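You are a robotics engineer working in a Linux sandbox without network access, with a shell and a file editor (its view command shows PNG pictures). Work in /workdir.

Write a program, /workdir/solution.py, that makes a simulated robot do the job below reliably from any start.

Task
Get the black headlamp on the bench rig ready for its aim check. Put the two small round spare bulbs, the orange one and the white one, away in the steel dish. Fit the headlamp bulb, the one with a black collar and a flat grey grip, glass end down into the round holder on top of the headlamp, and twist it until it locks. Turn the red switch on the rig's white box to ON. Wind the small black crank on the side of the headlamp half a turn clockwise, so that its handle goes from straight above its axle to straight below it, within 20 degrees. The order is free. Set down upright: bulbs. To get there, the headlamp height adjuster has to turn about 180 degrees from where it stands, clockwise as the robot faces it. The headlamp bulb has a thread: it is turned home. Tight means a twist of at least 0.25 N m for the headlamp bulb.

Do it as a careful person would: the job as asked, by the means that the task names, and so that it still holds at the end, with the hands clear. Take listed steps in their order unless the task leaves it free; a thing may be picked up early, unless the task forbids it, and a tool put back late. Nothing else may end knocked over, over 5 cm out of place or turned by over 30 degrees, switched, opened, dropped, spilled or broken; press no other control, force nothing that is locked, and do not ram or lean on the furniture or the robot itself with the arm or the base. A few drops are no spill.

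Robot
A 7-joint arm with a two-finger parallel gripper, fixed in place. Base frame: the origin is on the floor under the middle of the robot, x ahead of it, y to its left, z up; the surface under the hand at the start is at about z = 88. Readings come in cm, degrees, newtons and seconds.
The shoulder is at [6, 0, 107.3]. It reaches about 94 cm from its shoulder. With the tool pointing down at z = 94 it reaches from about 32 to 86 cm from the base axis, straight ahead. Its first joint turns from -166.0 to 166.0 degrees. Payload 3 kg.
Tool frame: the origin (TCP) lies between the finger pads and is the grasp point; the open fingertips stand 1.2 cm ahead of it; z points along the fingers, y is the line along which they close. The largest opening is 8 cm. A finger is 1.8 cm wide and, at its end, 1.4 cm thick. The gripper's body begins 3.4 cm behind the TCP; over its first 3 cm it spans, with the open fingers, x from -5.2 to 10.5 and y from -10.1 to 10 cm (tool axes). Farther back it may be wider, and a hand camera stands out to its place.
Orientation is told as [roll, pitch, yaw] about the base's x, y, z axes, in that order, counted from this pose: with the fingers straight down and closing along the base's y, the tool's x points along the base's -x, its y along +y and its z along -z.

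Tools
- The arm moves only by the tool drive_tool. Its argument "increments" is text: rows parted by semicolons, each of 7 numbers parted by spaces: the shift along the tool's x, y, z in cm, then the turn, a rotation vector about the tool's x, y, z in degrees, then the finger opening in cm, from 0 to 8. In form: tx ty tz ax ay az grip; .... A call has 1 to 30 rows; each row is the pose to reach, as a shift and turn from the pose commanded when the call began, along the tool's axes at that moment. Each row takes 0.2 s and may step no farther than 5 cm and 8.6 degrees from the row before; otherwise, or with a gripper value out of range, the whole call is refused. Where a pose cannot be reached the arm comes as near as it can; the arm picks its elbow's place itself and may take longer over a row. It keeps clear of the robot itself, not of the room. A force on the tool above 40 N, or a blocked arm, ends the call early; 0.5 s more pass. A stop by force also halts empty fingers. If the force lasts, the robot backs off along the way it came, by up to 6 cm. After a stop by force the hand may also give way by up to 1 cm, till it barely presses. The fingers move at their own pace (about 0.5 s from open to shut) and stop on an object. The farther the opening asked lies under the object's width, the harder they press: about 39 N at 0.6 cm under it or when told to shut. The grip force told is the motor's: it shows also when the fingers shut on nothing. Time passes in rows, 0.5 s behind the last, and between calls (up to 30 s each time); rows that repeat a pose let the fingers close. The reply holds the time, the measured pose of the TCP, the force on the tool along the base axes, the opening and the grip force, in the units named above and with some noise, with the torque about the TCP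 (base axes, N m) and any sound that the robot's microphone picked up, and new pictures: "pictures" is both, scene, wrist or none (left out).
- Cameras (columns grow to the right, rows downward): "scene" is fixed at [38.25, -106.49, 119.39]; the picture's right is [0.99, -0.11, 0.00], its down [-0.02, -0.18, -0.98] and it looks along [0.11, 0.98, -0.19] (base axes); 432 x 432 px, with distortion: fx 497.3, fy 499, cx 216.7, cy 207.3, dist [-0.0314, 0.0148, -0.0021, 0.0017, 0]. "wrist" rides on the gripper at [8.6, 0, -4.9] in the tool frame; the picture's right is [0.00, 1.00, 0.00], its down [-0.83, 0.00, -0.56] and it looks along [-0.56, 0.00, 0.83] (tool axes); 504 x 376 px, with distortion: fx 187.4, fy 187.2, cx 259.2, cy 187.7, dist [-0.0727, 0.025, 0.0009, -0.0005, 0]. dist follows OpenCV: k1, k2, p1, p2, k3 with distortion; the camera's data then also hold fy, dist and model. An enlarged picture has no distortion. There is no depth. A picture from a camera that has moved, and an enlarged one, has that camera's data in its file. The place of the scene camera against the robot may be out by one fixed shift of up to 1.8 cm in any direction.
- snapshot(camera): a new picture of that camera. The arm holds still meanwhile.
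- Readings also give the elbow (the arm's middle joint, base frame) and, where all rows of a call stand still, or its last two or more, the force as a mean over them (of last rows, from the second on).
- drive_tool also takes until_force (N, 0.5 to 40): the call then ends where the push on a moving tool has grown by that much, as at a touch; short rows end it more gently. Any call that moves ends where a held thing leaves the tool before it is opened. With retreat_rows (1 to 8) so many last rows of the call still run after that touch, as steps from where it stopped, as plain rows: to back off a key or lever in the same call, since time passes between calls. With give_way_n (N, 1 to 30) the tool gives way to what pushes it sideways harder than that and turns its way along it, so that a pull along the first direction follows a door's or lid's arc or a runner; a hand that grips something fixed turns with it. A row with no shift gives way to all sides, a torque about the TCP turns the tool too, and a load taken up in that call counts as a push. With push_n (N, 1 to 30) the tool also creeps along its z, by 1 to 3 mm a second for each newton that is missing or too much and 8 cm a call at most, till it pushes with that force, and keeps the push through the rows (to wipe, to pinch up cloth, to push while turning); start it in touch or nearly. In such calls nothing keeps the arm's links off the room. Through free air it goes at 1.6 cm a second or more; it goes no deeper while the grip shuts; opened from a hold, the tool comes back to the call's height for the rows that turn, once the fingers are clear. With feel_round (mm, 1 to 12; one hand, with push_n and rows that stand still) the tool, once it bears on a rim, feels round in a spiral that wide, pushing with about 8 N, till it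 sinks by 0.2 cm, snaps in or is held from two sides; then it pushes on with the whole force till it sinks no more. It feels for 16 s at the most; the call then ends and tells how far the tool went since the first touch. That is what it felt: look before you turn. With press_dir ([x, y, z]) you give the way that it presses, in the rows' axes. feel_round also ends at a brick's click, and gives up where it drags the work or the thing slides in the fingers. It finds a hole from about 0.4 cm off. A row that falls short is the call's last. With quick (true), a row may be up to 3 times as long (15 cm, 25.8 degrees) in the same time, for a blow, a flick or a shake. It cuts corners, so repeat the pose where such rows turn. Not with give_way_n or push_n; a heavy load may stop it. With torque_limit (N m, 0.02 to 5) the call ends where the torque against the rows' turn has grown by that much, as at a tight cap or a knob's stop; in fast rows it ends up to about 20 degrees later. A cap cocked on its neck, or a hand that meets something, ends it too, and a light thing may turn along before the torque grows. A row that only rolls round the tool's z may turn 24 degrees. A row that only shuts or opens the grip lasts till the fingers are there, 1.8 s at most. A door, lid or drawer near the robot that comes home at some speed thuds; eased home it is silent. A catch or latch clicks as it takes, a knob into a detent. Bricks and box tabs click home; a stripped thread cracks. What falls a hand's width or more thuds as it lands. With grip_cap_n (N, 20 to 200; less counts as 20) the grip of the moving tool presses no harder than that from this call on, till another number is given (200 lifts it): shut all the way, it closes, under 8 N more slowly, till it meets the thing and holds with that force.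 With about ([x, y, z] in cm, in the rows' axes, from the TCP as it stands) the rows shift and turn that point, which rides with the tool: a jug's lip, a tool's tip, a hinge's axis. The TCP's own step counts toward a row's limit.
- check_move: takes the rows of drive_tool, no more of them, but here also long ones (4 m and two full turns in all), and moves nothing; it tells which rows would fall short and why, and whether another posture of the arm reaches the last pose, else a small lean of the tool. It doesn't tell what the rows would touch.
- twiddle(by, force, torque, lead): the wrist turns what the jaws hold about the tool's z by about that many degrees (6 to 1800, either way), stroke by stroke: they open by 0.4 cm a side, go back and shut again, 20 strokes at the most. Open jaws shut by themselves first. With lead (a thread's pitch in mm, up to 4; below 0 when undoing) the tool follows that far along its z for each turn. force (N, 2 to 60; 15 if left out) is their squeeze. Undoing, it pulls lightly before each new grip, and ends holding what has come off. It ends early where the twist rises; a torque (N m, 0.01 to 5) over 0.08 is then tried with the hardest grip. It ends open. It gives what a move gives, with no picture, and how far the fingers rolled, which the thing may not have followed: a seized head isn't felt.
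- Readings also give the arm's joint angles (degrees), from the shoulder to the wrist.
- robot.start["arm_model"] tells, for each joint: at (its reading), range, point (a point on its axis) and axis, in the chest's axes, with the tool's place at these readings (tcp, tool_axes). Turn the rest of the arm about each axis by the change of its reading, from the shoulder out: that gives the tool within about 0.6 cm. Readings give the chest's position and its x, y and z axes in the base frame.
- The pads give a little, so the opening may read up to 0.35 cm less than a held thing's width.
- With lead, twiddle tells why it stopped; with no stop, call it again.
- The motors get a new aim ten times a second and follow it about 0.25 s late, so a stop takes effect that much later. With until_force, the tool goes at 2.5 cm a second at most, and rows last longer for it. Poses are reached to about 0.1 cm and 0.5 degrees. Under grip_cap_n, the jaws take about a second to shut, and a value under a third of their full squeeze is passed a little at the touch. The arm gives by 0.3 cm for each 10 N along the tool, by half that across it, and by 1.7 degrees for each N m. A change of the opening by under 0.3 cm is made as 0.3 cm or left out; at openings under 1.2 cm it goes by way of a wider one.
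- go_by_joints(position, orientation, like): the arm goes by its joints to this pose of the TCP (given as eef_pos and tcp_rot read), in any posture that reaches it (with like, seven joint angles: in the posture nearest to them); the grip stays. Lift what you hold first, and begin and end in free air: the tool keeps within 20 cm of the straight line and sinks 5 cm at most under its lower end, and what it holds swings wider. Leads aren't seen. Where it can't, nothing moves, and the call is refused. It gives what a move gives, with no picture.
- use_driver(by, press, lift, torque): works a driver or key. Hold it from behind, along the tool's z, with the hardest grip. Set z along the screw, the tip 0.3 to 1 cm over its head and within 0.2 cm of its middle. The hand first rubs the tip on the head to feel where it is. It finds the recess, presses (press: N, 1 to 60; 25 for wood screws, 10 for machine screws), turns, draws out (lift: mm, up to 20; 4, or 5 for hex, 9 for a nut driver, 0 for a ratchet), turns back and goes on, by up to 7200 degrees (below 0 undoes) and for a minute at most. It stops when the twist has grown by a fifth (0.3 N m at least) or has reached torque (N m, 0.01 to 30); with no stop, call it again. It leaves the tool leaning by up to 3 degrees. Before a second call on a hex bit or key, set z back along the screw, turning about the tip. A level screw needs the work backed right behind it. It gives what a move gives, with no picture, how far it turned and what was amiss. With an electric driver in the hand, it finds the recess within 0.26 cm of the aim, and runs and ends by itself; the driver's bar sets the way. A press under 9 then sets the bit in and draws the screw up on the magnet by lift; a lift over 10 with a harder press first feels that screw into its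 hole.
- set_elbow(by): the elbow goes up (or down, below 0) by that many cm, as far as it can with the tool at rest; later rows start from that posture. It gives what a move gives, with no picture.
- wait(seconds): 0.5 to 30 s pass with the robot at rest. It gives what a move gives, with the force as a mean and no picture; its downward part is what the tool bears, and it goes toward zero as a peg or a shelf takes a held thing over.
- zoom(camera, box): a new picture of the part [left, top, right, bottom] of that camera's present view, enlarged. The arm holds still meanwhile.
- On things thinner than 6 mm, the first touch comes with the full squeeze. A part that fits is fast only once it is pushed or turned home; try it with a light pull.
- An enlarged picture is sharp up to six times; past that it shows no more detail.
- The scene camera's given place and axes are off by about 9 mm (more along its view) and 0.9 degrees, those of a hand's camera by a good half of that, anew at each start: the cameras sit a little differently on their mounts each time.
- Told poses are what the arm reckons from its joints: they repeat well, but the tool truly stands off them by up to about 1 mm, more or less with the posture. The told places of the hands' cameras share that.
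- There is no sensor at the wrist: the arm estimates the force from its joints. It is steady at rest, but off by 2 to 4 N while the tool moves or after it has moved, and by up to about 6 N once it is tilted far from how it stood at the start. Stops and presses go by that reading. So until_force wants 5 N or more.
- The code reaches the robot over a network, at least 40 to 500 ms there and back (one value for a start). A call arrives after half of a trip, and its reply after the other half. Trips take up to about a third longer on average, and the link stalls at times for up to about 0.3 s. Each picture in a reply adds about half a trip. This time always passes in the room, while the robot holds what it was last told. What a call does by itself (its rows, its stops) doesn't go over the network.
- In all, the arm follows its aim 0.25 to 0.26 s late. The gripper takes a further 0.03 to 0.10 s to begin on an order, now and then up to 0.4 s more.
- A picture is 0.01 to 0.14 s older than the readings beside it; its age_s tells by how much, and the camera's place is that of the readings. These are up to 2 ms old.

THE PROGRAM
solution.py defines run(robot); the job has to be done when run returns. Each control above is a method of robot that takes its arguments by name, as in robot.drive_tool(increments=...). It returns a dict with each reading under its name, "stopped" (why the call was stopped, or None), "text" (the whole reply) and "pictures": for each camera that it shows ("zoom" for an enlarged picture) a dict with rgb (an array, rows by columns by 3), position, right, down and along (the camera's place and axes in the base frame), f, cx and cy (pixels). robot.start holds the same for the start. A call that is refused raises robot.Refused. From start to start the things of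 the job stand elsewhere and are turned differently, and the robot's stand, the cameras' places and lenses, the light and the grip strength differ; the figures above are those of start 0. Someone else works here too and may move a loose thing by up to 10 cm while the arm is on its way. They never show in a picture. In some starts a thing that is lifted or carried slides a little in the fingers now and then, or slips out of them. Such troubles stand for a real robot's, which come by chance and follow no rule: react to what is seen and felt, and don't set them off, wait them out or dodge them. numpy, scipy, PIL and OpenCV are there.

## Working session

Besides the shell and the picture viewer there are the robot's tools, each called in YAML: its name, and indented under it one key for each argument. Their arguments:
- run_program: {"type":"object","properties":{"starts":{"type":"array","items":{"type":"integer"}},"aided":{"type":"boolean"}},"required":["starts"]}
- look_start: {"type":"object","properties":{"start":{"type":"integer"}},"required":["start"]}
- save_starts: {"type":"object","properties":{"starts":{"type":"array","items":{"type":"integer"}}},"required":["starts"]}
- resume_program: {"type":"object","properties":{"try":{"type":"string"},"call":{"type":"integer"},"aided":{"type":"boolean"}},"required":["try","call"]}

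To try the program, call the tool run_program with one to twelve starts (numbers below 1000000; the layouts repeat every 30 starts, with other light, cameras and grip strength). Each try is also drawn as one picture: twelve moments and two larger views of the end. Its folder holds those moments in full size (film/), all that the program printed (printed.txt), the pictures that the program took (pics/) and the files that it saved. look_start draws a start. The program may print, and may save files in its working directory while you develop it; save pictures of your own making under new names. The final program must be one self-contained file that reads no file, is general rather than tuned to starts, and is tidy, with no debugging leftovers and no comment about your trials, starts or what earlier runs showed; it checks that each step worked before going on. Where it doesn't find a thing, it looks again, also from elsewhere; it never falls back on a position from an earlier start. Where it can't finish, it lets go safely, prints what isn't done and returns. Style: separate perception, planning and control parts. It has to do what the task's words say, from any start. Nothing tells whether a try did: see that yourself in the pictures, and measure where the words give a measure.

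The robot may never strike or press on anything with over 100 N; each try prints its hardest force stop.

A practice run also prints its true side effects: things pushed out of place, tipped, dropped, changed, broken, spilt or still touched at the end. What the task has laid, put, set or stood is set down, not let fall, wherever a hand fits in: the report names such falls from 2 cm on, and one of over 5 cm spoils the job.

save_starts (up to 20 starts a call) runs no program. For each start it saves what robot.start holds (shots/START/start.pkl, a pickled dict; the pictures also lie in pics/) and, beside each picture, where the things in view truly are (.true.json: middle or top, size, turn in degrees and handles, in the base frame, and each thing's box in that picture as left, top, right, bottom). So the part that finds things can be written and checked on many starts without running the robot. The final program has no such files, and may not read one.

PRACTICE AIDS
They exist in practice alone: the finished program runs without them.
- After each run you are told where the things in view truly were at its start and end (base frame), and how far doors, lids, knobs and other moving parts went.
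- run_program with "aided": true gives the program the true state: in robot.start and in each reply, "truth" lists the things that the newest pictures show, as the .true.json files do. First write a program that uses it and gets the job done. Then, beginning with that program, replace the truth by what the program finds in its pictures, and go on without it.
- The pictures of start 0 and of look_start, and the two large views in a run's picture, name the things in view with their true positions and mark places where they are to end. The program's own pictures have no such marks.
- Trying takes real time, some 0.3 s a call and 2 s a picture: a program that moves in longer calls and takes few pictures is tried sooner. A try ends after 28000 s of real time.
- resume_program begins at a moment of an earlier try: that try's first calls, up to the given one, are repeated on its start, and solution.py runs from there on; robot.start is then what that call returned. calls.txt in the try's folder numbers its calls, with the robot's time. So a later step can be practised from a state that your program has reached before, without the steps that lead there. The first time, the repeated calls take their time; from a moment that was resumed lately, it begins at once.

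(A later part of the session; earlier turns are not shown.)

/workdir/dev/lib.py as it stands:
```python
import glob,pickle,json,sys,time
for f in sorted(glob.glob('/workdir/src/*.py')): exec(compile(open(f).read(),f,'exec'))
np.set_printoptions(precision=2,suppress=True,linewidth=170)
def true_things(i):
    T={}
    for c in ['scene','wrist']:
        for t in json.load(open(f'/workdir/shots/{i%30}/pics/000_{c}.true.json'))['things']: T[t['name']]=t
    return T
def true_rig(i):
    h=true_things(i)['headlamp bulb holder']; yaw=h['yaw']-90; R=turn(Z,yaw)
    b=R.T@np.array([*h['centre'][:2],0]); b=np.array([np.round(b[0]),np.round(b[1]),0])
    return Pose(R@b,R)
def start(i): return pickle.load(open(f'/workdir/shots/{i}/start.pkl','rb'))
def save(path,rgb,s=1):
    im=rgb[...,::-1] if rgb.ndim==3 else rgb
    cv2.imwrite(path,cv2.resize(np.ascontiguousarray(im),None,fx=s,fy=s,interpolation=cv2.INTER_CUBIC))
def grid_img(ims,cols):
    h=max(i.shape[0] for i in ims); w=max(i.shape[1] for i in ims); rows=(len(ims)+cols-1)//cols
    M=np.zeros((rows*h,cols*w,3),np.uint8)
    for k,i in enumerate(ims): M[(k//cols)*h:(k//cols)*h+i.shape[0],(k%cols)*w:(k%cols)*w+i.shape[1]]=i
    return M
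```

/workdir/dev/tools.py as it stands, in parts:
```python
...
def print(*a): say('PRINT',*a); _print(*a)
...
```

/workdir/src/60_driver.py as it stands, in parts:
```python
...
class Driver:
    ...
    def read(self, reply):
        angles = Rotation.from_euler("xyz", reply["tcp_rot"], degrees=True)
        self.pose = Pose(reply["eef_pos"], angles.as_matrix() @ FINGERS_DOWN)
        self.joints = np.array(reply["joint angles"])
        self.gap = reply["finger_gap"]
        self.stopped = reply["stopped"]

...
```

```bash
cd /workdir && python3 - <<'EOF'
import glob,re,collections,numpy as np
best=collections.defaultdict(list)
for f in glob.glob('runs/02[45]_*/out.txt')+glob.glob('runs/032_*/out.txt'):
    for l in open(f):
        m=re.match(r'(\d+) \d+s (\S+) .* F \[([^\]]*)\]',l)
        if m:
            F=np.array(m.group(3).split(),float); best['/'.join(m.group(2).split('/')[:1]+m.group(2).split('/')[-2:])].append((round(np.linalg.norm(F)),f[5:-8],m.group(1)))
for k,v in sorted(best.items(),key=lambda kv:-max(kv[1])[0])[:10]: print(k,len(v),sorted(v)[::-1][:5])
EOF
grep -h -i "force above\|above 40\|backed" runs/02[3-5]_*/out.txt runs/032*/out.txt | cut -c1-260 | sed 's/  */ /g' | head
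python3 - <<'EOF'
def D(r):
    L=[l.split() for l in open(f'/workdir/runs/{r}/calls.txt')]; t=[0]+[float(l[1]) for l in L]
    return ' '.join('%s:%.1f'%(l[0],t[i+1]-t[i]) for i,l in enumerate(L) if l[3]=='drive_tool')
print(D('034_start212')); print(D('032_start62'))
EOF
```

```text
fit_bulb/fit_bulb/twist_bulb 290 [(20, '032_start145', '63'), (18, '032_start145', '69'), (18, '032_start145', '61'), (17, '032_start145', '68'), (17, '032_start145', '66')]
fit_bulb/fit_bulb/seat_bulb 50 [(13, '032_start120', '55'), (11, '032_start137', '53'), (9, '024_start19', '56'), (8, '032_start81', '53'), (8, '032_start145', '57')]
turn_switch/turn_switch/work 50 [(11, '032_start120', '133'), (11, '025_start73', '125'), (11, '024_start20', '129'), (10, '025_start86', '133'), (9, '032_start73', '189')]
fit_bulb/lay_aside/set_down 47 [(11, '025_start62', '166'), (11, '025_start62', '165'), (11, '025_start62', '110'), (11, '025_start62', '109'), (10, '025_start62', '185')]
wind_crank/wind_crank/work 150 [(10, '032_start137', '171'), (10, '032_start137', '145'), (10, '024_start20', '170'), (9, '025_start81', '169'), (9, '025_start73', '161')]
put_away/put_away/set_down 147 [(7, '032_start137', '107'), (7, '032_start125', '131'), (7, '025_start60', '124'), (7, '024_start29', '96'), (6, '032_start137', '84')]
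turn_switch/swing/swing 229 [(7, '024_start24', '122'), (5, '032_start121', '158'), (5, '032_start121', '141'), (5, '025_start88', '150'), (5, '025_start88', '141')]
turn_switch/work/set_fingers 75 [(7, '032_start73', '188'), (7, '024_start20', '128'), (6, '025_start73', '124'), (6, '025_start60', '142'), (6, '024_start24', '129')]
wind_crank/work/set_fingers 225 [(7, '032_start137', '170'), (7, '024_start29', '163'), (6, '032_start73', '214'), (6, '025_start73', '162'), (6, '025_start73', '150')]
fit_bulb/swing/swing 289 [(6, '032_start73', '84'), (5, '032_start73', '90'), (5, '032_start73', '83'), (5, '032_start73', '82'), (5, '032_start125', '51')]
1:1.8 3:2.8 5:2.7 41:1.4 42:3.7 43:1.3 44:2.2 50:2.1 51:4.8 52:1.0 53:2.7 54:1.7 55:1.6 56:1.7 57:1.8 58:1.1 59:1.0 60:1.1 61:1.0 62:1.1 63:1.0 64:1.1 65:2.1 66:1.5 73:1.2 74:4.1 75:1.8 76:1.9 83:4.3 84:1.0 85:1.3 86:1.4 95:1.5 96:4.0 97:1.7 98:1.8 105:4.6 106:1.8 107:1.2 108:1.5 119:1.1 120:2.6 121:2.3 122:1.0 123:6.3 124:1.7 125:1.8 139:1.3 140:3.0 141:2.1 142:1.0 143:5.7 144:1.7 145:1.8 149:1.1 150:3.0 151:2.1 152:1.0 153:5.8 154:1.3 155:1.8 160:1.1 161:3.0 162:2.1 163:1.0 164:5.7 165:1.7 166:1.8
1:2.4 3:2.5 5:2.6 43:1.3 44:3.6 45:1.2 46:2.3 52:2.0 53:1.0 54:1.0 55:5.5 56:1.0 57:1.7 58:1.6 59:1.8 60:1.6 61:1.6 62:1.0 63:1.0 64:1.0 65:1.0 66:1.1 67:1.0 68:1.0 69:1.0 70:1.6 71:1.4 78:1.1 79:4.0 80:2.1 81:1.8 86:4.1 87:1.0 88:1.2 89:1.5 100:1.2 101:4.0 102:1.9 103:1.8 111:4.1 112:1.0 113:1.2 114:2.2 125:1.2 126:2.6 127:2.5 128:1.0 129:4.4 130:1.2 131:1.8 144:1.0 145:2.8 146:2.3 147:1.0 148:3.3 149:1.2 150:1.9 154:1.0 155:2.9 156:2.1 157:1.0 158:3.2 159:1.2 160:1.8 165:1.0 166:2.8 167:2.3 168:1.0 169:3.3 170:1.4 171:1.8
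```

```bash
cd /workdir && ls runs/034_start212/film; python3 - <<'EOF'
exec(open('/workdir/dev/lib.py').read())
L=pickle.load(open('/workdir/runs/035_start212/log.pkl','rb'))
S=[l for l in L if l['n']>45][:9]; print([(l['n'],l['cam'],l['tag'].split('/')[-3:]) for l in S])
ims=[cv2.imdecode(l['pic']['rgb'],1) for l in S]
save('/tmp/v.png',grid_img([cv2.resize(i,(378,282)) for i in ims],3))
EOF
```

```text
00_0s.png
01_19s.png
02_36s.png
03_76s.png
04_94s.png
05_113s.png
06_137s.png
07_163s.png
08_191s.png
09_225s.png
10_267s.png
11_310s.png
[(48, 'wrist', ['look_down', 'glance', 'look']), (49, 'zoom', ['glance', 'close_look', 'enlarge']), (53, 'zoom', ['glance', 'close_look', 'enlarge']), (54, 'wrist', ['close_in', 'glance', 'look']), (55, 'zoom', ['glance', 'close_look', 'enlarge']), (56, 'zoom', ['glance', 'close_look', 'enlarge']), (57, 'zoom', ['glance', 'close_look', 'enlarge']), (61, 'wrist', ['look_down', 'glance', 'look']), (62, 'zoom', ['glance', 'close_look', 'enlarge'])]
```

View /tmp/v.png

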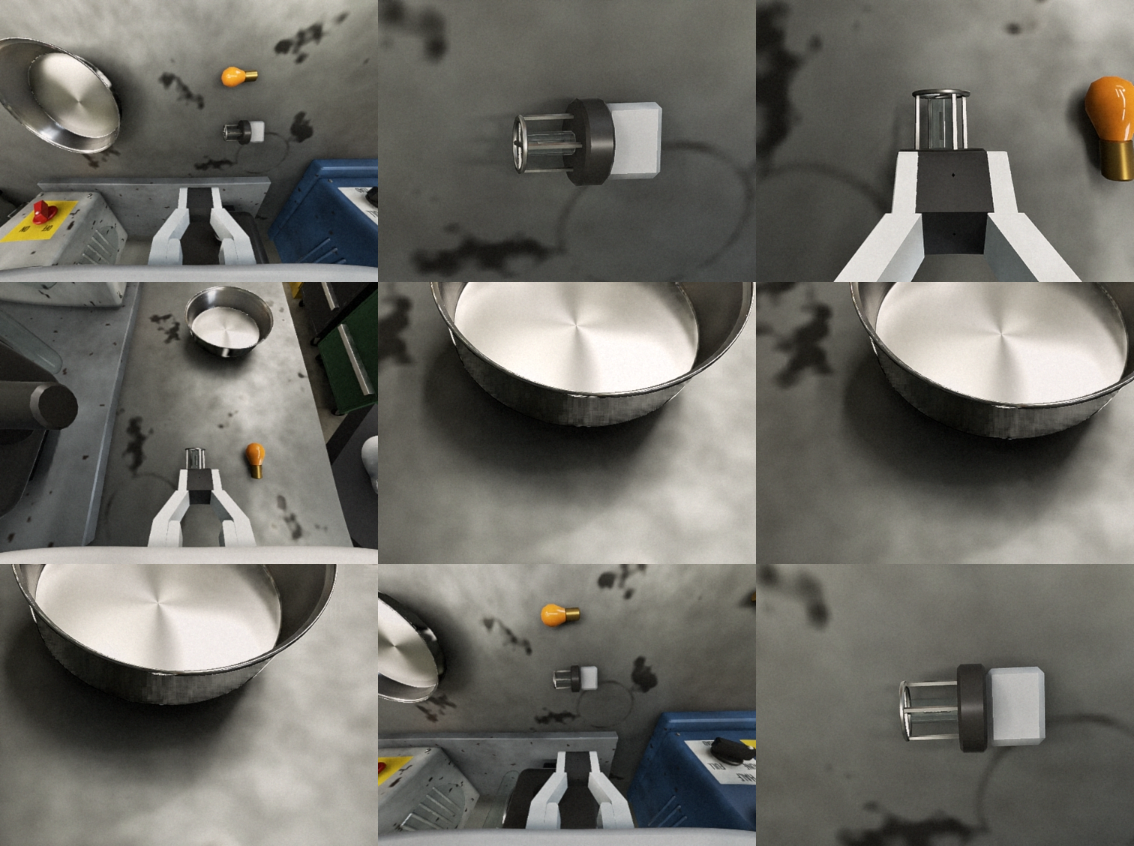

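View /workdir/runs/034_start212/film.png

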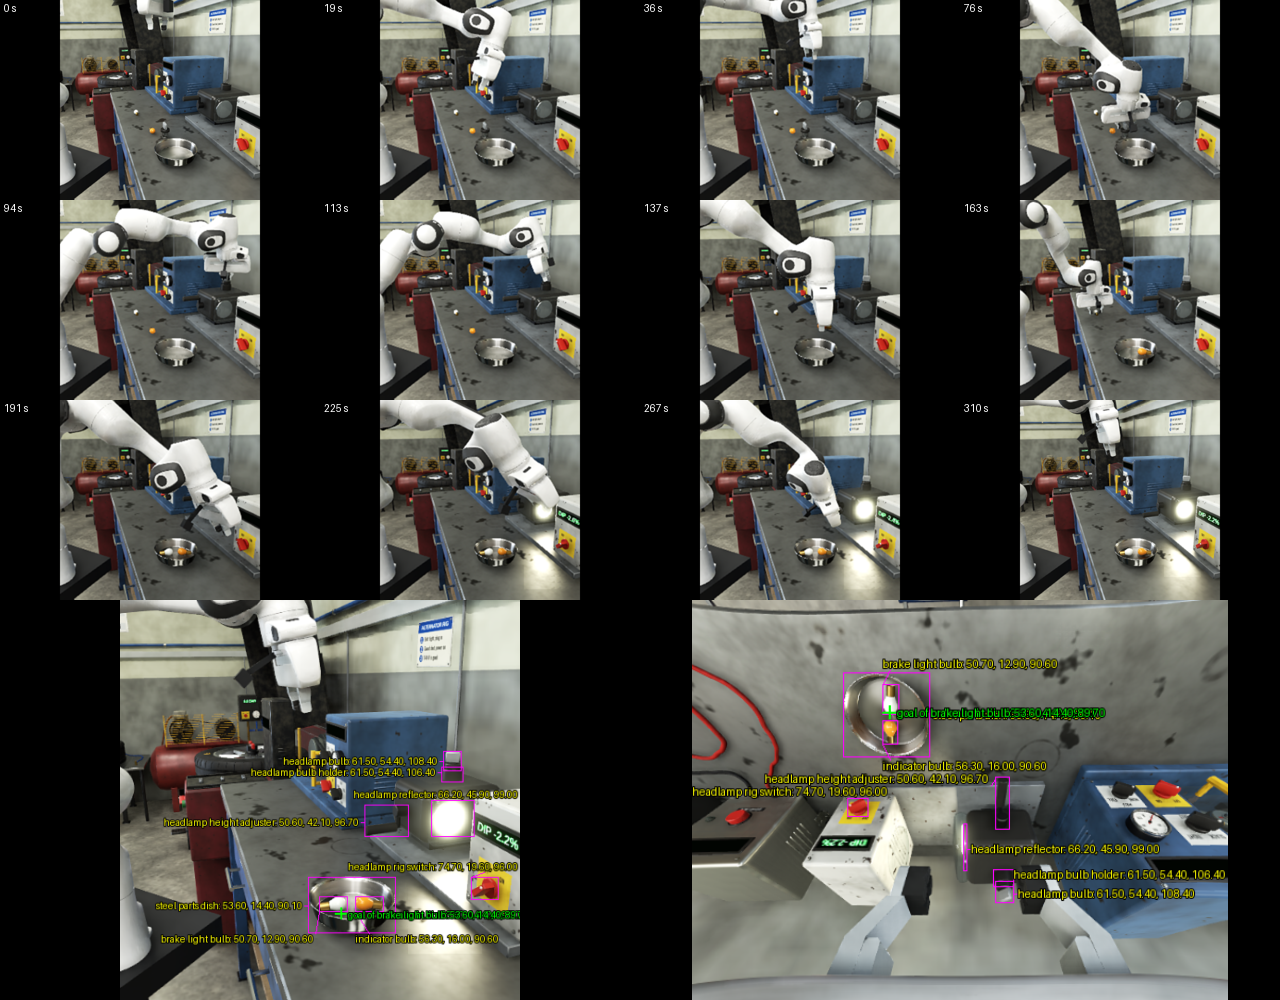

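```bash
cd /workdir && cat > solution.py <<'EOF'
def run(robot):
    print(robot.start["text"][:900].replace("\n", " | "))
EOF
```

```text
(no output)
```

resume_program:
  try: "034_start212"
  call: 106

```text
start 212: the program ran to its end; ended at 180 s after 0 calls; force stops 1, the hardest at 64 N; side effects: bulb s5 is still touched; picture: runs/036_start212/film.png
truly, at the start (base frame, cm): indicator bulb middle [35.1, 29.5, 89.2], turned -45.0 degrees; steel parts dish middle [53.6, 14.4, 90.1], turned 167.0 degrees; brake light bulb middle [15.6, 45.7, 89.2], turned 135.0 degrees; headlamp bulb holder middle [61.5, 54.4, 106.4], turned 135.0 degrees; headlamp rig switch middle [74.7, 19.6, 96.0], turned to 0.0 degrees (shut 0.0, open 90.0); headlamp height adjuster middle [50.6, 42.1, 101.3], turned to -0.0 degrees (shut 0.0, open 360.0); headlamp bulb middle [42.4, 28.3, 91.1], turned -45.0 degrees
truly, at the end (base frame, cm): indicator bulb middle [56.3, 16.0, 90.6], turned -151.0 degrees; steel parts dish middle [53.6, 14.4, 90.1], turned 167.0 degrees; brake light bulb middle [50.7, 12.9, 90.6], turned 30.0 degrees; headlamp bulb holder middle [61.5, 54.4, 106.4], turned 135.0 degrees; headlamp rig switch middle [74.7, 19.6, 96.0], turned to 0.0 degrees (shut 0.0, open 90.0); headlamp height adjuster middle [50.6, 42.1, 101.3], turned to -0.0 degrees (shut 0.0, open 360.0); pulley drawer middle [51.7, 23.5, 68.7], slid to 0.0 (shut 0.0, open 40.0); headlamp reflector middle [66.2, 45.9, 99.0], turned to -0.0 degrees (shut 0.0, open 360.0); battery load tester red lead middle [82.2, -9.4, 88.5]
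truly, parts that move: headlamp rig switch turns from 0 (shut) to 90 (open) degrees: 0 at the start, 0 to 0 on the way, 0 at the end; headlamp height adjuster turns from 0 (shut) to 360 (open) degrees: -0 at the start, -0 to -0 on the way, -0 at the end; headlamp reflector turns from 0 (shut) to 360 (open) degrees: -0 at the start, -0 to -0 on the way, -0 at the end; battery load tester load 10 s button slides from 0 (shut) to 6 (open) mm: -0 at the start, -0 to -0 on the way, -0 at the end; pulley drawer slides from 0 (shut) to 400 (open) mm: 0 at the start, 0 to 0 on the way, 0 at the end; alternator load dial turns from 0 (shut) to 120 (open) degrees: 0 at the start, 0 to 0 on the way, 0 at the end; belt tension knob turns from 0 (shut) to 90 (open) degrees: -0 at the start, -0 to -0 on the way, -0 at the end; alternator rig switch turns from 0 (shut) to 90 (open) degrees: 0 at the start, 0 to 0 on the way, 0 at the end
time_s: 180.4 | eef_pos: [51.8, 13.51, 90.98] | tcp_rot: [-0.3, 0.0, 30.3] | ft_force: [-0.6, 0.9, 0.1] | ft_torque: [-0.03, -0.18, 0.09] | finger_gap: 2.37 | finger_force: 16.7 | joint angles: [22.8, 3.5, -6.2, 141.5, 0.2, 35.0, -13.9] | elbow: [15.71, 3.1, 138.3] | joints allow a turn about the tool's z of: [130.0, -190.0] | chest position: [0.0, -0.0, 107.3] | chest axes: [[1.0, 0.0, 0.0], [0.0, 1.0, 0.0], [0.0, 0.0, 1.0]] | stops so far: 1, the hardest at 64 N
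```

resume_program:
  try: "034_start212"
  call: 53

```text
start 212: the program ran to its end; ended at 96 s after 0 calls; force stops 1, the hardest at 64 N; side effects: headlamp bulb is still touched; picture: runs/037_start212/film.png
truly, at the start (base frame, cm): indicator bulb middle [35.1, 29.5, 89.2], turned -45.0 degrees; steel parts dish middle [53.6, 14.4, 90.1], turned 167.0 degrees; brake light bulb middle [15.6, 45.7, 89.2], turned 135.0 degrees; headlamp bulb holder middle [61.5, 54.4, 106.4], turned 135.0 degrees; headlamp rig switch middle [74.7, 19.6, 96.0], turned to 0.0 degrees (shut 0.0, open 90.0); headlamp height adjuster middle [50.6, 42.1, 101.3], turned to -0.0 degrees (shut 0.0, open 360.0); headlamp bulb middle [42.4, 28.3, 91.1], turned -45.0 degrees
truly, at the end (base frame, cm): indicator bulb middle [35.1, 29.5, 89.2], turned -45.0 degrees; steel parts dish middle [53.6, 14.4, 90.1], turned 167.0 degrees; brake light bulb middle [15.6, 45.7, 89.2], turned 135.0 degrees; headlamp bulb holder middle [61.5, 54.4, 106.4], turned 135.0 degrees; headlamp rig switch middle [74.7, 19.6, 96.0], turned to 0.0 degrees (shut 0.0, open 90.0); headlamp height adjuster middle [50.6, 42.1, 101.3], turned to -0.0 degrees (shut 0.0, open 360.0); headlamp bulb middle [61.5, 54.4, 108.5], turned -85.0 degrees; headlamp reflector middle [66.2, 45.9, 99.0], turned to -0.0 degrees (shut 0.0, open 360.0); alternator load dial middle [29.8, 57.4, 97.0], turned to 0.0 degrees (shut 0.0, open 120.0); belt tension knob middle [23.1, 64.1, 106.0], turned to -0.0 degrees (shut 0.0, open 90.0); alternator rig switch middle [23.1, 64.1, 97.0], turned to 0.0 degrees (shut 0.0, open 90.0)
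truly, parts that move: headlamp rig switch turns from 0 (shut) to 90 (open) degrees: 0 at the start, 0 to 0 on the way, 0 at the end; headlamp height adjuster turns from 0 (shut) to 360 (open) degrees: -0 at the start, -0 to -0 on the way, -0 at the end; headlamp reflector turns from 0 (shut) to 360 (open) degrees: -0 at the start, -0 to -0 on the way, -0 at the end; battery load tester load 10 s button slides from 0 (shut) to 6 (open) mm: -0 at the start, -0 to -0 on the way, -0 at the end; pulley drawer slides from 0 (shut) to 400 (open) mm: 0 at the start, 0 to 0 on the way, 0 at the end; alternator load dial turns from 0 (shut) to 120 (open) degrees: 0 at the start, 0 to 0 on the way, 0 at the end; belt tension knob turns from 0 (shut) to 90 (open) degrees: -0 at the start, -0 to -0 on the way, -0 at the end; alternator rig switch turns from 0 (shut) to 90 (open) degrees: 0 at the start, 0 to 0 on the way, 0 at the end
time_s: 96.4 | eef_pos: [61.55, 54.23, 110.81] | tcp_rot: [-0.4, -20.1, 94.6] | ft_force: [6.3, 4.0, -1.4] | ft_torque: [-0.16, 0.15, 0.12] | finger_gap: 1.18 | finger_force: 34.3 | joint angles: [41.6, 36.2, -1.1, 64.9, 17.9, 67.5, -59.0] | elbow: [25.01, 16.7, 127.9] | joints allow a turn about the tool's z of: [180.0, -160.0] | chest position: [0.02, 0.01, 107.3] | chest axes: [[1.0, 0.0, -0.0002], [0.0, 1.0, -0.0001], [0.0002, 0.0001, 1.0]] | stops so far: 1, the hardest at 64 N | stopped in row 10: the force on the tool changed by as much as was asked; the commanded pose now lies on the row's line, as far along as the tool got
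```

```bash
cd /workdir && python3 dev/final.py && wc -l solution.py src/*.py && cat src/66_handler.py
```

```text
unused: ['run']
unknown: set()
1939 lines; long: []
Nothing is done: drive_tool was refused ('smoke').
  1938 solution.py
   117 src/00_head.py
   160 src/10_model.py
   114 src/20_view.py
    59 src/22_calib.py
    75 src/23_fit.py
    75 src/24_rig.py
    89 src/26_loose.py
   256 src/40_arm.py
   190 src/42_plan.py
   236 src/44_moves.py
    91 src/60_driver.py
    32 src/62_pilot.py
   126 src/64_scout.py
   132 src/66_handler.py
   187 src/70_job.py
  3877 total


class Handler:
    """Takes, carries and sets down loose things, and works levers."""

    def __init__(self, scout):
        self.scout, self.pilot, self.driver = scout, scout.pilot, scout.driver
        self.planner, self.room = scout.pilot.planner, scout.room
        self.holding, self.held = None, None

    def close_in(self, name, manoeuvres, purpose):
        """Goes to the stage of a manoeuvre at a thing, and fits it to what is seen from there."""
        for _ in range(5):
            if self.scout.locate(name) != name:
                break
            believed = self.room.things[name]
            plan = self.pilot.begin(manoeuvres(believed), purpose)
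            self.scout.glance(name)
            seen = self.room.things.get(name)
            if seen is not None and believed.is_near(seen, 0.7, 8):
                plan = plan.moved(in_room=seen @ believed.inv())
                if self.planner.sweep(plan)[1] > self.planner.LEAST_CLEARANCE - 0.1:
                    return plan
        raise Failed(f"the {name} is not where it seemed to be")

    def reach(self, plan):
        """Feels its way along a manoeuvre's first leg, with the fingers open."""
        leg = plan.legs[0]
        self.driver.set_fingers(leg.opening)
        if not self.driver.move(*leg.poses, step=0.5, until_force=8):
            self.planner.snags.append(plan.stage)
            self.back_out(plan)
            raise Failed("the hand met something on its way in")

    def back_out(self, plan):
        """Goes back toward the stage, no higher than it has to with a load."""
        driver = self.driver
        way = subdivide([plan.stage, *plan.legs[0].poses], 0.5, 4.0)[::-1] + [plan.stage]
        way = way[np.argmin([driver.aim.gap_to(pose)[0] for pose in way]):]
        if self.holding:
            free = self.planner.hand_clearance(way, driver.gap, load=driver.load) > 1.5
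            free &= lowest(placed(driver.load, way)) > self.room.floor()
            way = way[:np.append(free, True).argmax() + 1]
        driver.move(*way[2::2], way[-1], step=1.1)

    def take(self, name, plan, squeeze):
        driver = self.driver
        self.reach(plan)
        driver.set_fingers(0, grip_cap_n=squeeze)
        if abs(driver.gap - KINDS[name].grip_width) > 0.4:
            driver.set_fingers(plan.legs[0].opening)
            self.back_out(plan)
            raise Failed(f"the fingers missed the {name}")
        self.hold(name, driver.pose.inv() @ self.room.things[name])
        self.room.remove(name)
        self.back_out(plan)
        self.check_hold()

    def pick_up(self, name, grasps, squeeze):
        """Takes a lying bulb, after drawing it out of its corner if the hand has no room there."""
        for _ in range(5):
            try:
                return self.take(name, self.close_in(name, grasps, f"take the {name}"), squeeze)
            except Cramped:
                hooks = functools.partial(rakes, self.planner, name)
                try:
                    self.rake(name, self.close_in(name, hooks, f"draw the {name} out"))
                finally:
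                    self.scout.search(name)
        raise Failed(f"the {name} stays in its corner")

    def rake(self, name, plan):
        """Sets a fingertip down behind a thing, and draws the thing along with it."""
        driver, (hook, end) = self.driver, plan.legs[1].poses
        self.reach(plan)
        driver.move(hook.shifted(-0.1 * Z), step=0.2, until_force=6)
        driver.move(end.shifted((driver.pose.p[2] - 0.1 - end.p[2]) * Z), step=0.3, until_force=15)
        self.room.put(name, self.room.things[name].shifted((driver.pose.p - hook.p) * (X + Y)))
        driver.move(driver.aim.shifted(4 * Z), step=1.0)

    def hold(self, name, held):
        self.holding, self.held = name, held
        self.driver.load = carried(name, held) if name else NO_LOAD

    def check_hold(self):
        """Fails if the fingers have lost what they held, and notes where that was."""
        name, driver = self.holding, self.driver
        if name and driver.stopped:
            driver.set_fingers(0)
        if name and driver.gap < 0.5:
            self.room.note_place(name, (driver.pose @ self.held).p)
            self.hold(None, None)
            raise Failed(f"the {name} slipped out of the fingers")

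    def release(self, opening):
        self.check_hold()
        self.driver.set_fingers(opening)
        self.room.put(self.holding, self.driver.pose @ self.held)
        self.hold(None, None)

    def set_down(self, plan):
        """Presses what is held lightly onto its place, eases off, lets it go and rises."""
        driver, (down, up) = self.driver, plan.legs
        place = down.poses[-1]
        driver.move(place.shifted(-0.3 * Z), step=0.25, rest=1, until_force=11)
        if not driver.pose.is_near(place, 1.6, 10):
            self.planner.snags.append(plan.stage)
            driver.move(plan.stage, step=1.0)
            raise Failed(f"the {self.holding} did not come down on its place")
        driver.move(driver.pose.shifted(0.03 * Z), rest=1)
        self.release(up.opening)
        driver.move(*up.poses, step=1.0)

    def lay_aside(self):
        """Sets what is held down on the bench; how it has come to rest is left to be seen."""
        name = self.holding
        self.set_down(self.pilot.begin(bench_rests(self.room, name, self.held), f"set the {name} down"))
        self.room.remove(name)

    def work(self, plan):
        """Takes a lever, follows its arc, lets it go and backs off; tells how far it turned."""
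        driver, (approach, arc, _) = self.driver, plan.legs
        self.reach(plan)
        for squeeze in (GENTLE_GRIP, FULL_GRIP):
            driver.set_fingers(0, grip_cap_n=squeeze)
        start = driver.pose
        if abs(driver.gap - arc.opening) < 0.6:
            driver.move(*arc.poses, step=0.5, swing=5)
        turned = rotvec(driver.pose.R @ start.R.T) @ self.room.rig.R[:, 0]
        driver.set_fingers(approach.opening)
        driver.move(driver.aim @ Pose(-5.5 * Z), step=1.0)
        return turned
```

```bash
cd /workdir && cat src/70_job.py src/60_driver.py
```

```text
class Job:
    """The steps of the job. Each one checks its own work, and can be tried again."""

    ROUNDS, TRIES = 3, 3

    def __init__(self, scout):
        self.scout, self.handler, self.pilot = scout, Handler(scout), scout.pilot
        self.driver, self.planner, self.room = scout.driver, scout.pilot.planner, scout.room
        self.steps = {
            "fit the headlamp bulb": self.fit_bulb,
            "put the orange bulb away": functools.partial(self.put_away, "orange bulb"),
            "put the white bulb away": functools.partial(self.put_away, "white bulb"),
            "turn the switch to ON": self.turn_switch,
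            "wind the crank": self.wind_crank,
        }

    def carry_out(self):
        """Does the steps and comes back to those that fail; tells which are left undone."""
        undone = list(self.steps)
        for _ in range(self.ROUNDS):
            undone = [title for title in undone if not self.attempt(title)]
            if not undone:
                break
        undone += [f"put the {name} away" for name in SPARES
                   if f"put the {name} away" not in undone and not self.attempt(f"put the {name} away")]
        self.free_the_hand()
        with contextlib.suppress(Failed):
            self.scout.go(SURVEY[0])
        return undone

    def attempt(self, title):
        for _ in range(self.TRIES):
            try:
                self.steps[title]()
                return True
            except Failed as trouble:
                print(f"Trying to {title}: {trouble}.")
                with contextlib.suppress(Failed):
                    self.handler.check_hold()
                if isinstance(trouble, Cramped):
                    self.free_the_hand()
        self.free_the_hand()
        return False

    def free_the_hand(self):
        for _ in range(self.TRIES):
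            with contextlib.suppress(Failed):
                self.handler.check_hold()
                if self.handler.holding:
                    self.handler.lay_aside()

    # ---- The spare bulbs ----

    def put_away(self, name):
        handler, planner = self.handler, self.planner
        self.scout.locate("dish")
        if handler.holding != name:
            if self.lies_in_dish(name):
                return
            grasps = functools.partial(spare_grasps, planner, name, spare_flip_costs(planner, name))
            handler.pick_up(name, grasps, GENTLE_GRIP)
        handler.set_down(handler.close_in("dish", lambda dish: spare_releases(planner, name, handler.held, dish),
                                          f"lay the {name} in the dish"))
        if not self.lies_in_dish(name):
            raise Failed(f"the {name} lies outside the dish")

    def lies_in_dish(self, name):
        """Looks the dish and the bulb up, unless the bulb is known to lie elsewhere."""
        if self.room.is_put_away(name):
            self.scout.search("dish")
            self.scout.glance(name)
        return self.room.is_put_away(self.scout.locate(name))

    # ---- The headlamp bulb ----

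    def fit_bulb(self):
        name, handler = "headlamp bulb", self.handler
        if handler.holding != name:
            self.stand_bulb()
            lean_costs = bulb_lean_costs(self.planner)
            plan = handler.close_in(name, lambda bulb: bulb_grasps(lean_costs, bulb), f"take the {name}")
            handler.take(name, plan, FULL_GRIP)
            handler.hold(name, squared(handler.held))
        plan = self.line_up_bulb()
        self.seat_bulb(plan)
        seated = self.driver.aim
        if not self.twist_bulb(seated):
            self.draw_bulb(seated)
            raise Failed(f"the {name} did not lock")
        handler.release(plan.legs[-1].opening)
        self.driver.move(self.driver.aim.shifted(4 * Z), step=1.0)

    def stand_bulb(self):
        """Stands the headlamp bulb on the bench if it has fallen over."""
        for _ in range(4):
            self.free_the_hand()
            if self.scout.locate("headlamp bulb") != "fallen bulb":
                return
            self.handler.pick_up("fallen bulb", functools.partial(collar_grasps, self.room.rig), FULL_GRIP)
        raise Failed("the headlamp bulb does not stay standing")

    def line_up_bulb(self):
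        """Brings the bulb over the holder, going by how it is seen to sit in the fingers."""
        name, handler = "headlamp bulb", self.handler
        for _ in range(4):
            believed = handler.held
            plan = self.pilot.begin(bulb_fittings(self.room.rig, believed), f"fit the {name}")
            seen = self.scout.bulb_in_hand(believed)
            if seen is None:
                break
            handler.hold(name, squared(seen))
            if handler.held.is_near(believed, 0.25, 2):
                return plan.moved(in_hand=handler.held @ believed.inv())
        handler.check_hold()
        handler.lay_aside()
        raise Failed(f"the {name} does not sit well in the fingers")

    def seat_bulb(self, plan):
        """Lowers the bulb till its collar rests on the holder, and rocks it into the thread."""
        driver, seated = self.driver, plan.legs[0].poses[0]
        driver.settle(seated.shifted((HOLDER_TOP + 0.4 - SEAT_Z) * Z))
        driver.move(driver.aim.shifted((SEAT_Z - HOLDER_TOP - 1.2) * Z), step=0.15, until_force=7)
        self.handler.check_hold()
        if driver.pose.p[2] > seated.p[2] + 0.5:
            driver.move(plan.stage, step=1.0)
            raise Failed("the headlamp bulb did not go into its holder")
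        rest = seated.shifted((driver.pose.p[2] - seated.p[2]) * Z)
        circle = [rest.shifted(turn(Z, angle) @ (0.18 * X)) for angle in range(0, 361, 45)]
        driver.move(*circle, rest, step=0.1, until_force=15)

    def twist_bulb(self, seated):
        """Turns the bulb clockwise till it is so tight that it forces the jaws apart."""
        driver, snug = self.driver, self.driver.gap
        for angle in (*range(20, 81, 20), *np.arange(84, MOST_TWIST + 1, 2)):
            if not driver.move(seated.turned(Z, -angle, self.room.rig.p), swing=5, rest=1):
                break
            if driver.gap > snug + 0.08:
                return angle > 80
        return False

    def draw_bulb(self, seated):
        """Turns the bulb back under a light pull till it comes out of the holder."""
        driver, pulled = self.driver, seated.shifted(0.4 * Z)
        for _ in range(4):
            driver.move(driver.aim.shifted((pulled.p[2] - driver.aim.p[2]) * Z), pulled,
                        step=0.3, swing=3, torque_limit=0.6)
            if driver.move(driver.aim.shifted(4 * Z), step=0.3, until_force=12):
                return
        self.handler.release(TAB_THICKNESS + 2.4)
        driver.move(driver.aim.shifted(4 * Z), step=1.0)

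    # ---- The switch and the crank ----

    def turn_switch(self):
        angle = self.scout.switch_angle()
        if angle < SWITCH_ON - 12:
            self.handler.work(self.pilot.begin(switch_turns(self.room.rig, angle), "turn the switch"))
            if self.scout.switch_angle() < SWITCH_ON - 12:
                raise Failed("the switch does not point to ON")

    def wind_crank(self):
        room = self.room
        left = 180 - self.scout.crank_angle()
        strokes = int(np.ceil(abs(left) / 65)) if abs(left) > 8 else 0
        for _ in range(strokes):
            plan = self.pilot.begin(crank_strokes(room.rig, room.crank, left / strokes), "wind the crank")
            turned = self.handler.work(plan)
            room.set_crank(room.crank + turned)
            if abs(turned - left / strokes) > 8:
                raise Failed("the crank did not follow the hand")
        if strokes and abs(180 - self.scout.crank_angle()) > 8:
            raise Failed("the crank's handle is not straight below its axle")


def run(robot):
    driver, arm = Driver(robot), Kinematics(robot.start)
    try:
        room = Room(find_bearings(driver), arm.shoulder)
        scout = Scout(Pilot(driver, Planner(arm, room)))
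        scout.set_up()
    except Failed as trouble:
        print(f"Nothing is done: {trouble}.")
        return
    undone = Job(scout).carry_out()
    print("Not done: " + "; ".join(undone) + "." if undone else "The headlamp is ready for its aim check.")

# ======================================================================================
# Control
# ======================================================================================

GENTLE_GRIP, FULL_GRIP = 20, 200


class Driver:
    """The robot's controls, in terms of poses in the base frame."""

    def __init__(self, robot):
        self.robot = robot
        self.opening, self.load = 8.0, NO_LOAD
        self.read(robot.start)
        self.aim = self.pose
        self.lens = View(robot.start["pictures"]["wrist"], hand=self.in_sight())
        self.camera, self.mount = self.pose.inv() @ self.lens.told, Pose()

    def call(self, control, **arguments):
        try:
            return getattr(self.robot, control)(**arguments)
        except self.robot.Refused as refusal:
            raise Failed(f"{control} was refused ({refusal})") from None

    def read(self, reply):
        angles = Rotation.from_euler("xyz", reply["tcp_rot"], degrees=True)
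        self.pose = Pose(reply["eef_pos"], angles.as_matrix() @ FINGERS_DOWN)
        self.joints = np.array(reply["joint angles"])
        self.gap = reply["finger_gap"]
        self.stopped = reply["stopped"]

    def drive(self, rows, opening=None, **options):
        """Drives through closely spaced poses; tells whether it came to the last one."""
        if opening is not None:
            self.opening = float(np.clip(opening, 0, 8))
        for first in range(0, len(rows), 30):
            part = rows[first:first + 30]
            steps = [self.aim.inv() @ pose for pose in part]
            text = ";".join(" ".join(f"{n:.3f}" for n in (*s.p, *rotvec(s.R), self.opening))
                            for s in steps)
            self.read(self.call("drive_tool", increments=text, **options))
            if not self.stopped and not self.pose.is_near(part[-1], 1.5, 6):
                self.stopped = "it fell short"
            self.aim = self.pose if self.stopped else part[-1]
            if self.stopped:
                return False
        return True

    def move(self, *goals, step=4.0, swing=7.5, rest=0, **options):
        """Drives straight from goal to goal, by at most `step` and `swing` a row."""
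        rows = subdivide([self.aim, *goals], step, swing)
        return self.drive(rows + rows[-1:] * rest, **options)

    def settle(self, goal, within=0.06):
        """Takes out what is left of the error to a goal in free air."""
        for _ in range(3):
            if self.pose.is_near(goal, within, 6 * within):
                break
            self.aim = self.pose
            self.move(goal, step=1.0, rest=1)

    def set_fingers(self, opening, **options):
        self.drive([self.aim] * 2, opening, **options)

    def swing(self, joints, goal):
        """Goes by the joints to a posture near by, in which the tool has the goal's pose."""
        angles = Rotation.from_matrix(goal.R @ FINGERS_DOWN).as_euler("xyz", degrees=True)
        self.read(self.call("go_by_joints", position=goal.p.tolist(),
                            orientation=angles.tolist(), like=joints.tolist()))
        self.aim = self.pose if self.stopped else goal
        if self.stopped:
            raise Failed(f"the arm stopped on its way ({self.stopped})")

    def in_sight(self):
        """The spheres that block the hand camera's sight."""
        return placed(np.vstack([sight_spheres(self.gap), self.load]), [self.pose])[0]

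    def look(self):
        return View(self.call("snapshot", camera="wrist")["pictures"]["wrist"], self.mount, self.in_sight())

    def enlarge(self, point, radius, in_hand=False):
        """An enlarged picture of a ball round a point."""
        lens, local = self.lens, (self.pose @ self.camera @ self.mount).inv()(point)
        half = radius * lens.focal[0] / max(local[2], 1.0) * lens.size / lens.size.min()
        half = np.clip(half, lens.size / 14, lens.size / 2)
        middle = np.clip(lens.project(lens.pose(local)), half, lens.size - half)
        box = np.round(np.append(middle - half, middle + half)).astype(int).tolist()
        picture = self.call("zoom", camera="wrist", box=box)["pictures"]["zoom"]
        return View(picture, self.mount, () if in_hand else self.in_sight())
```

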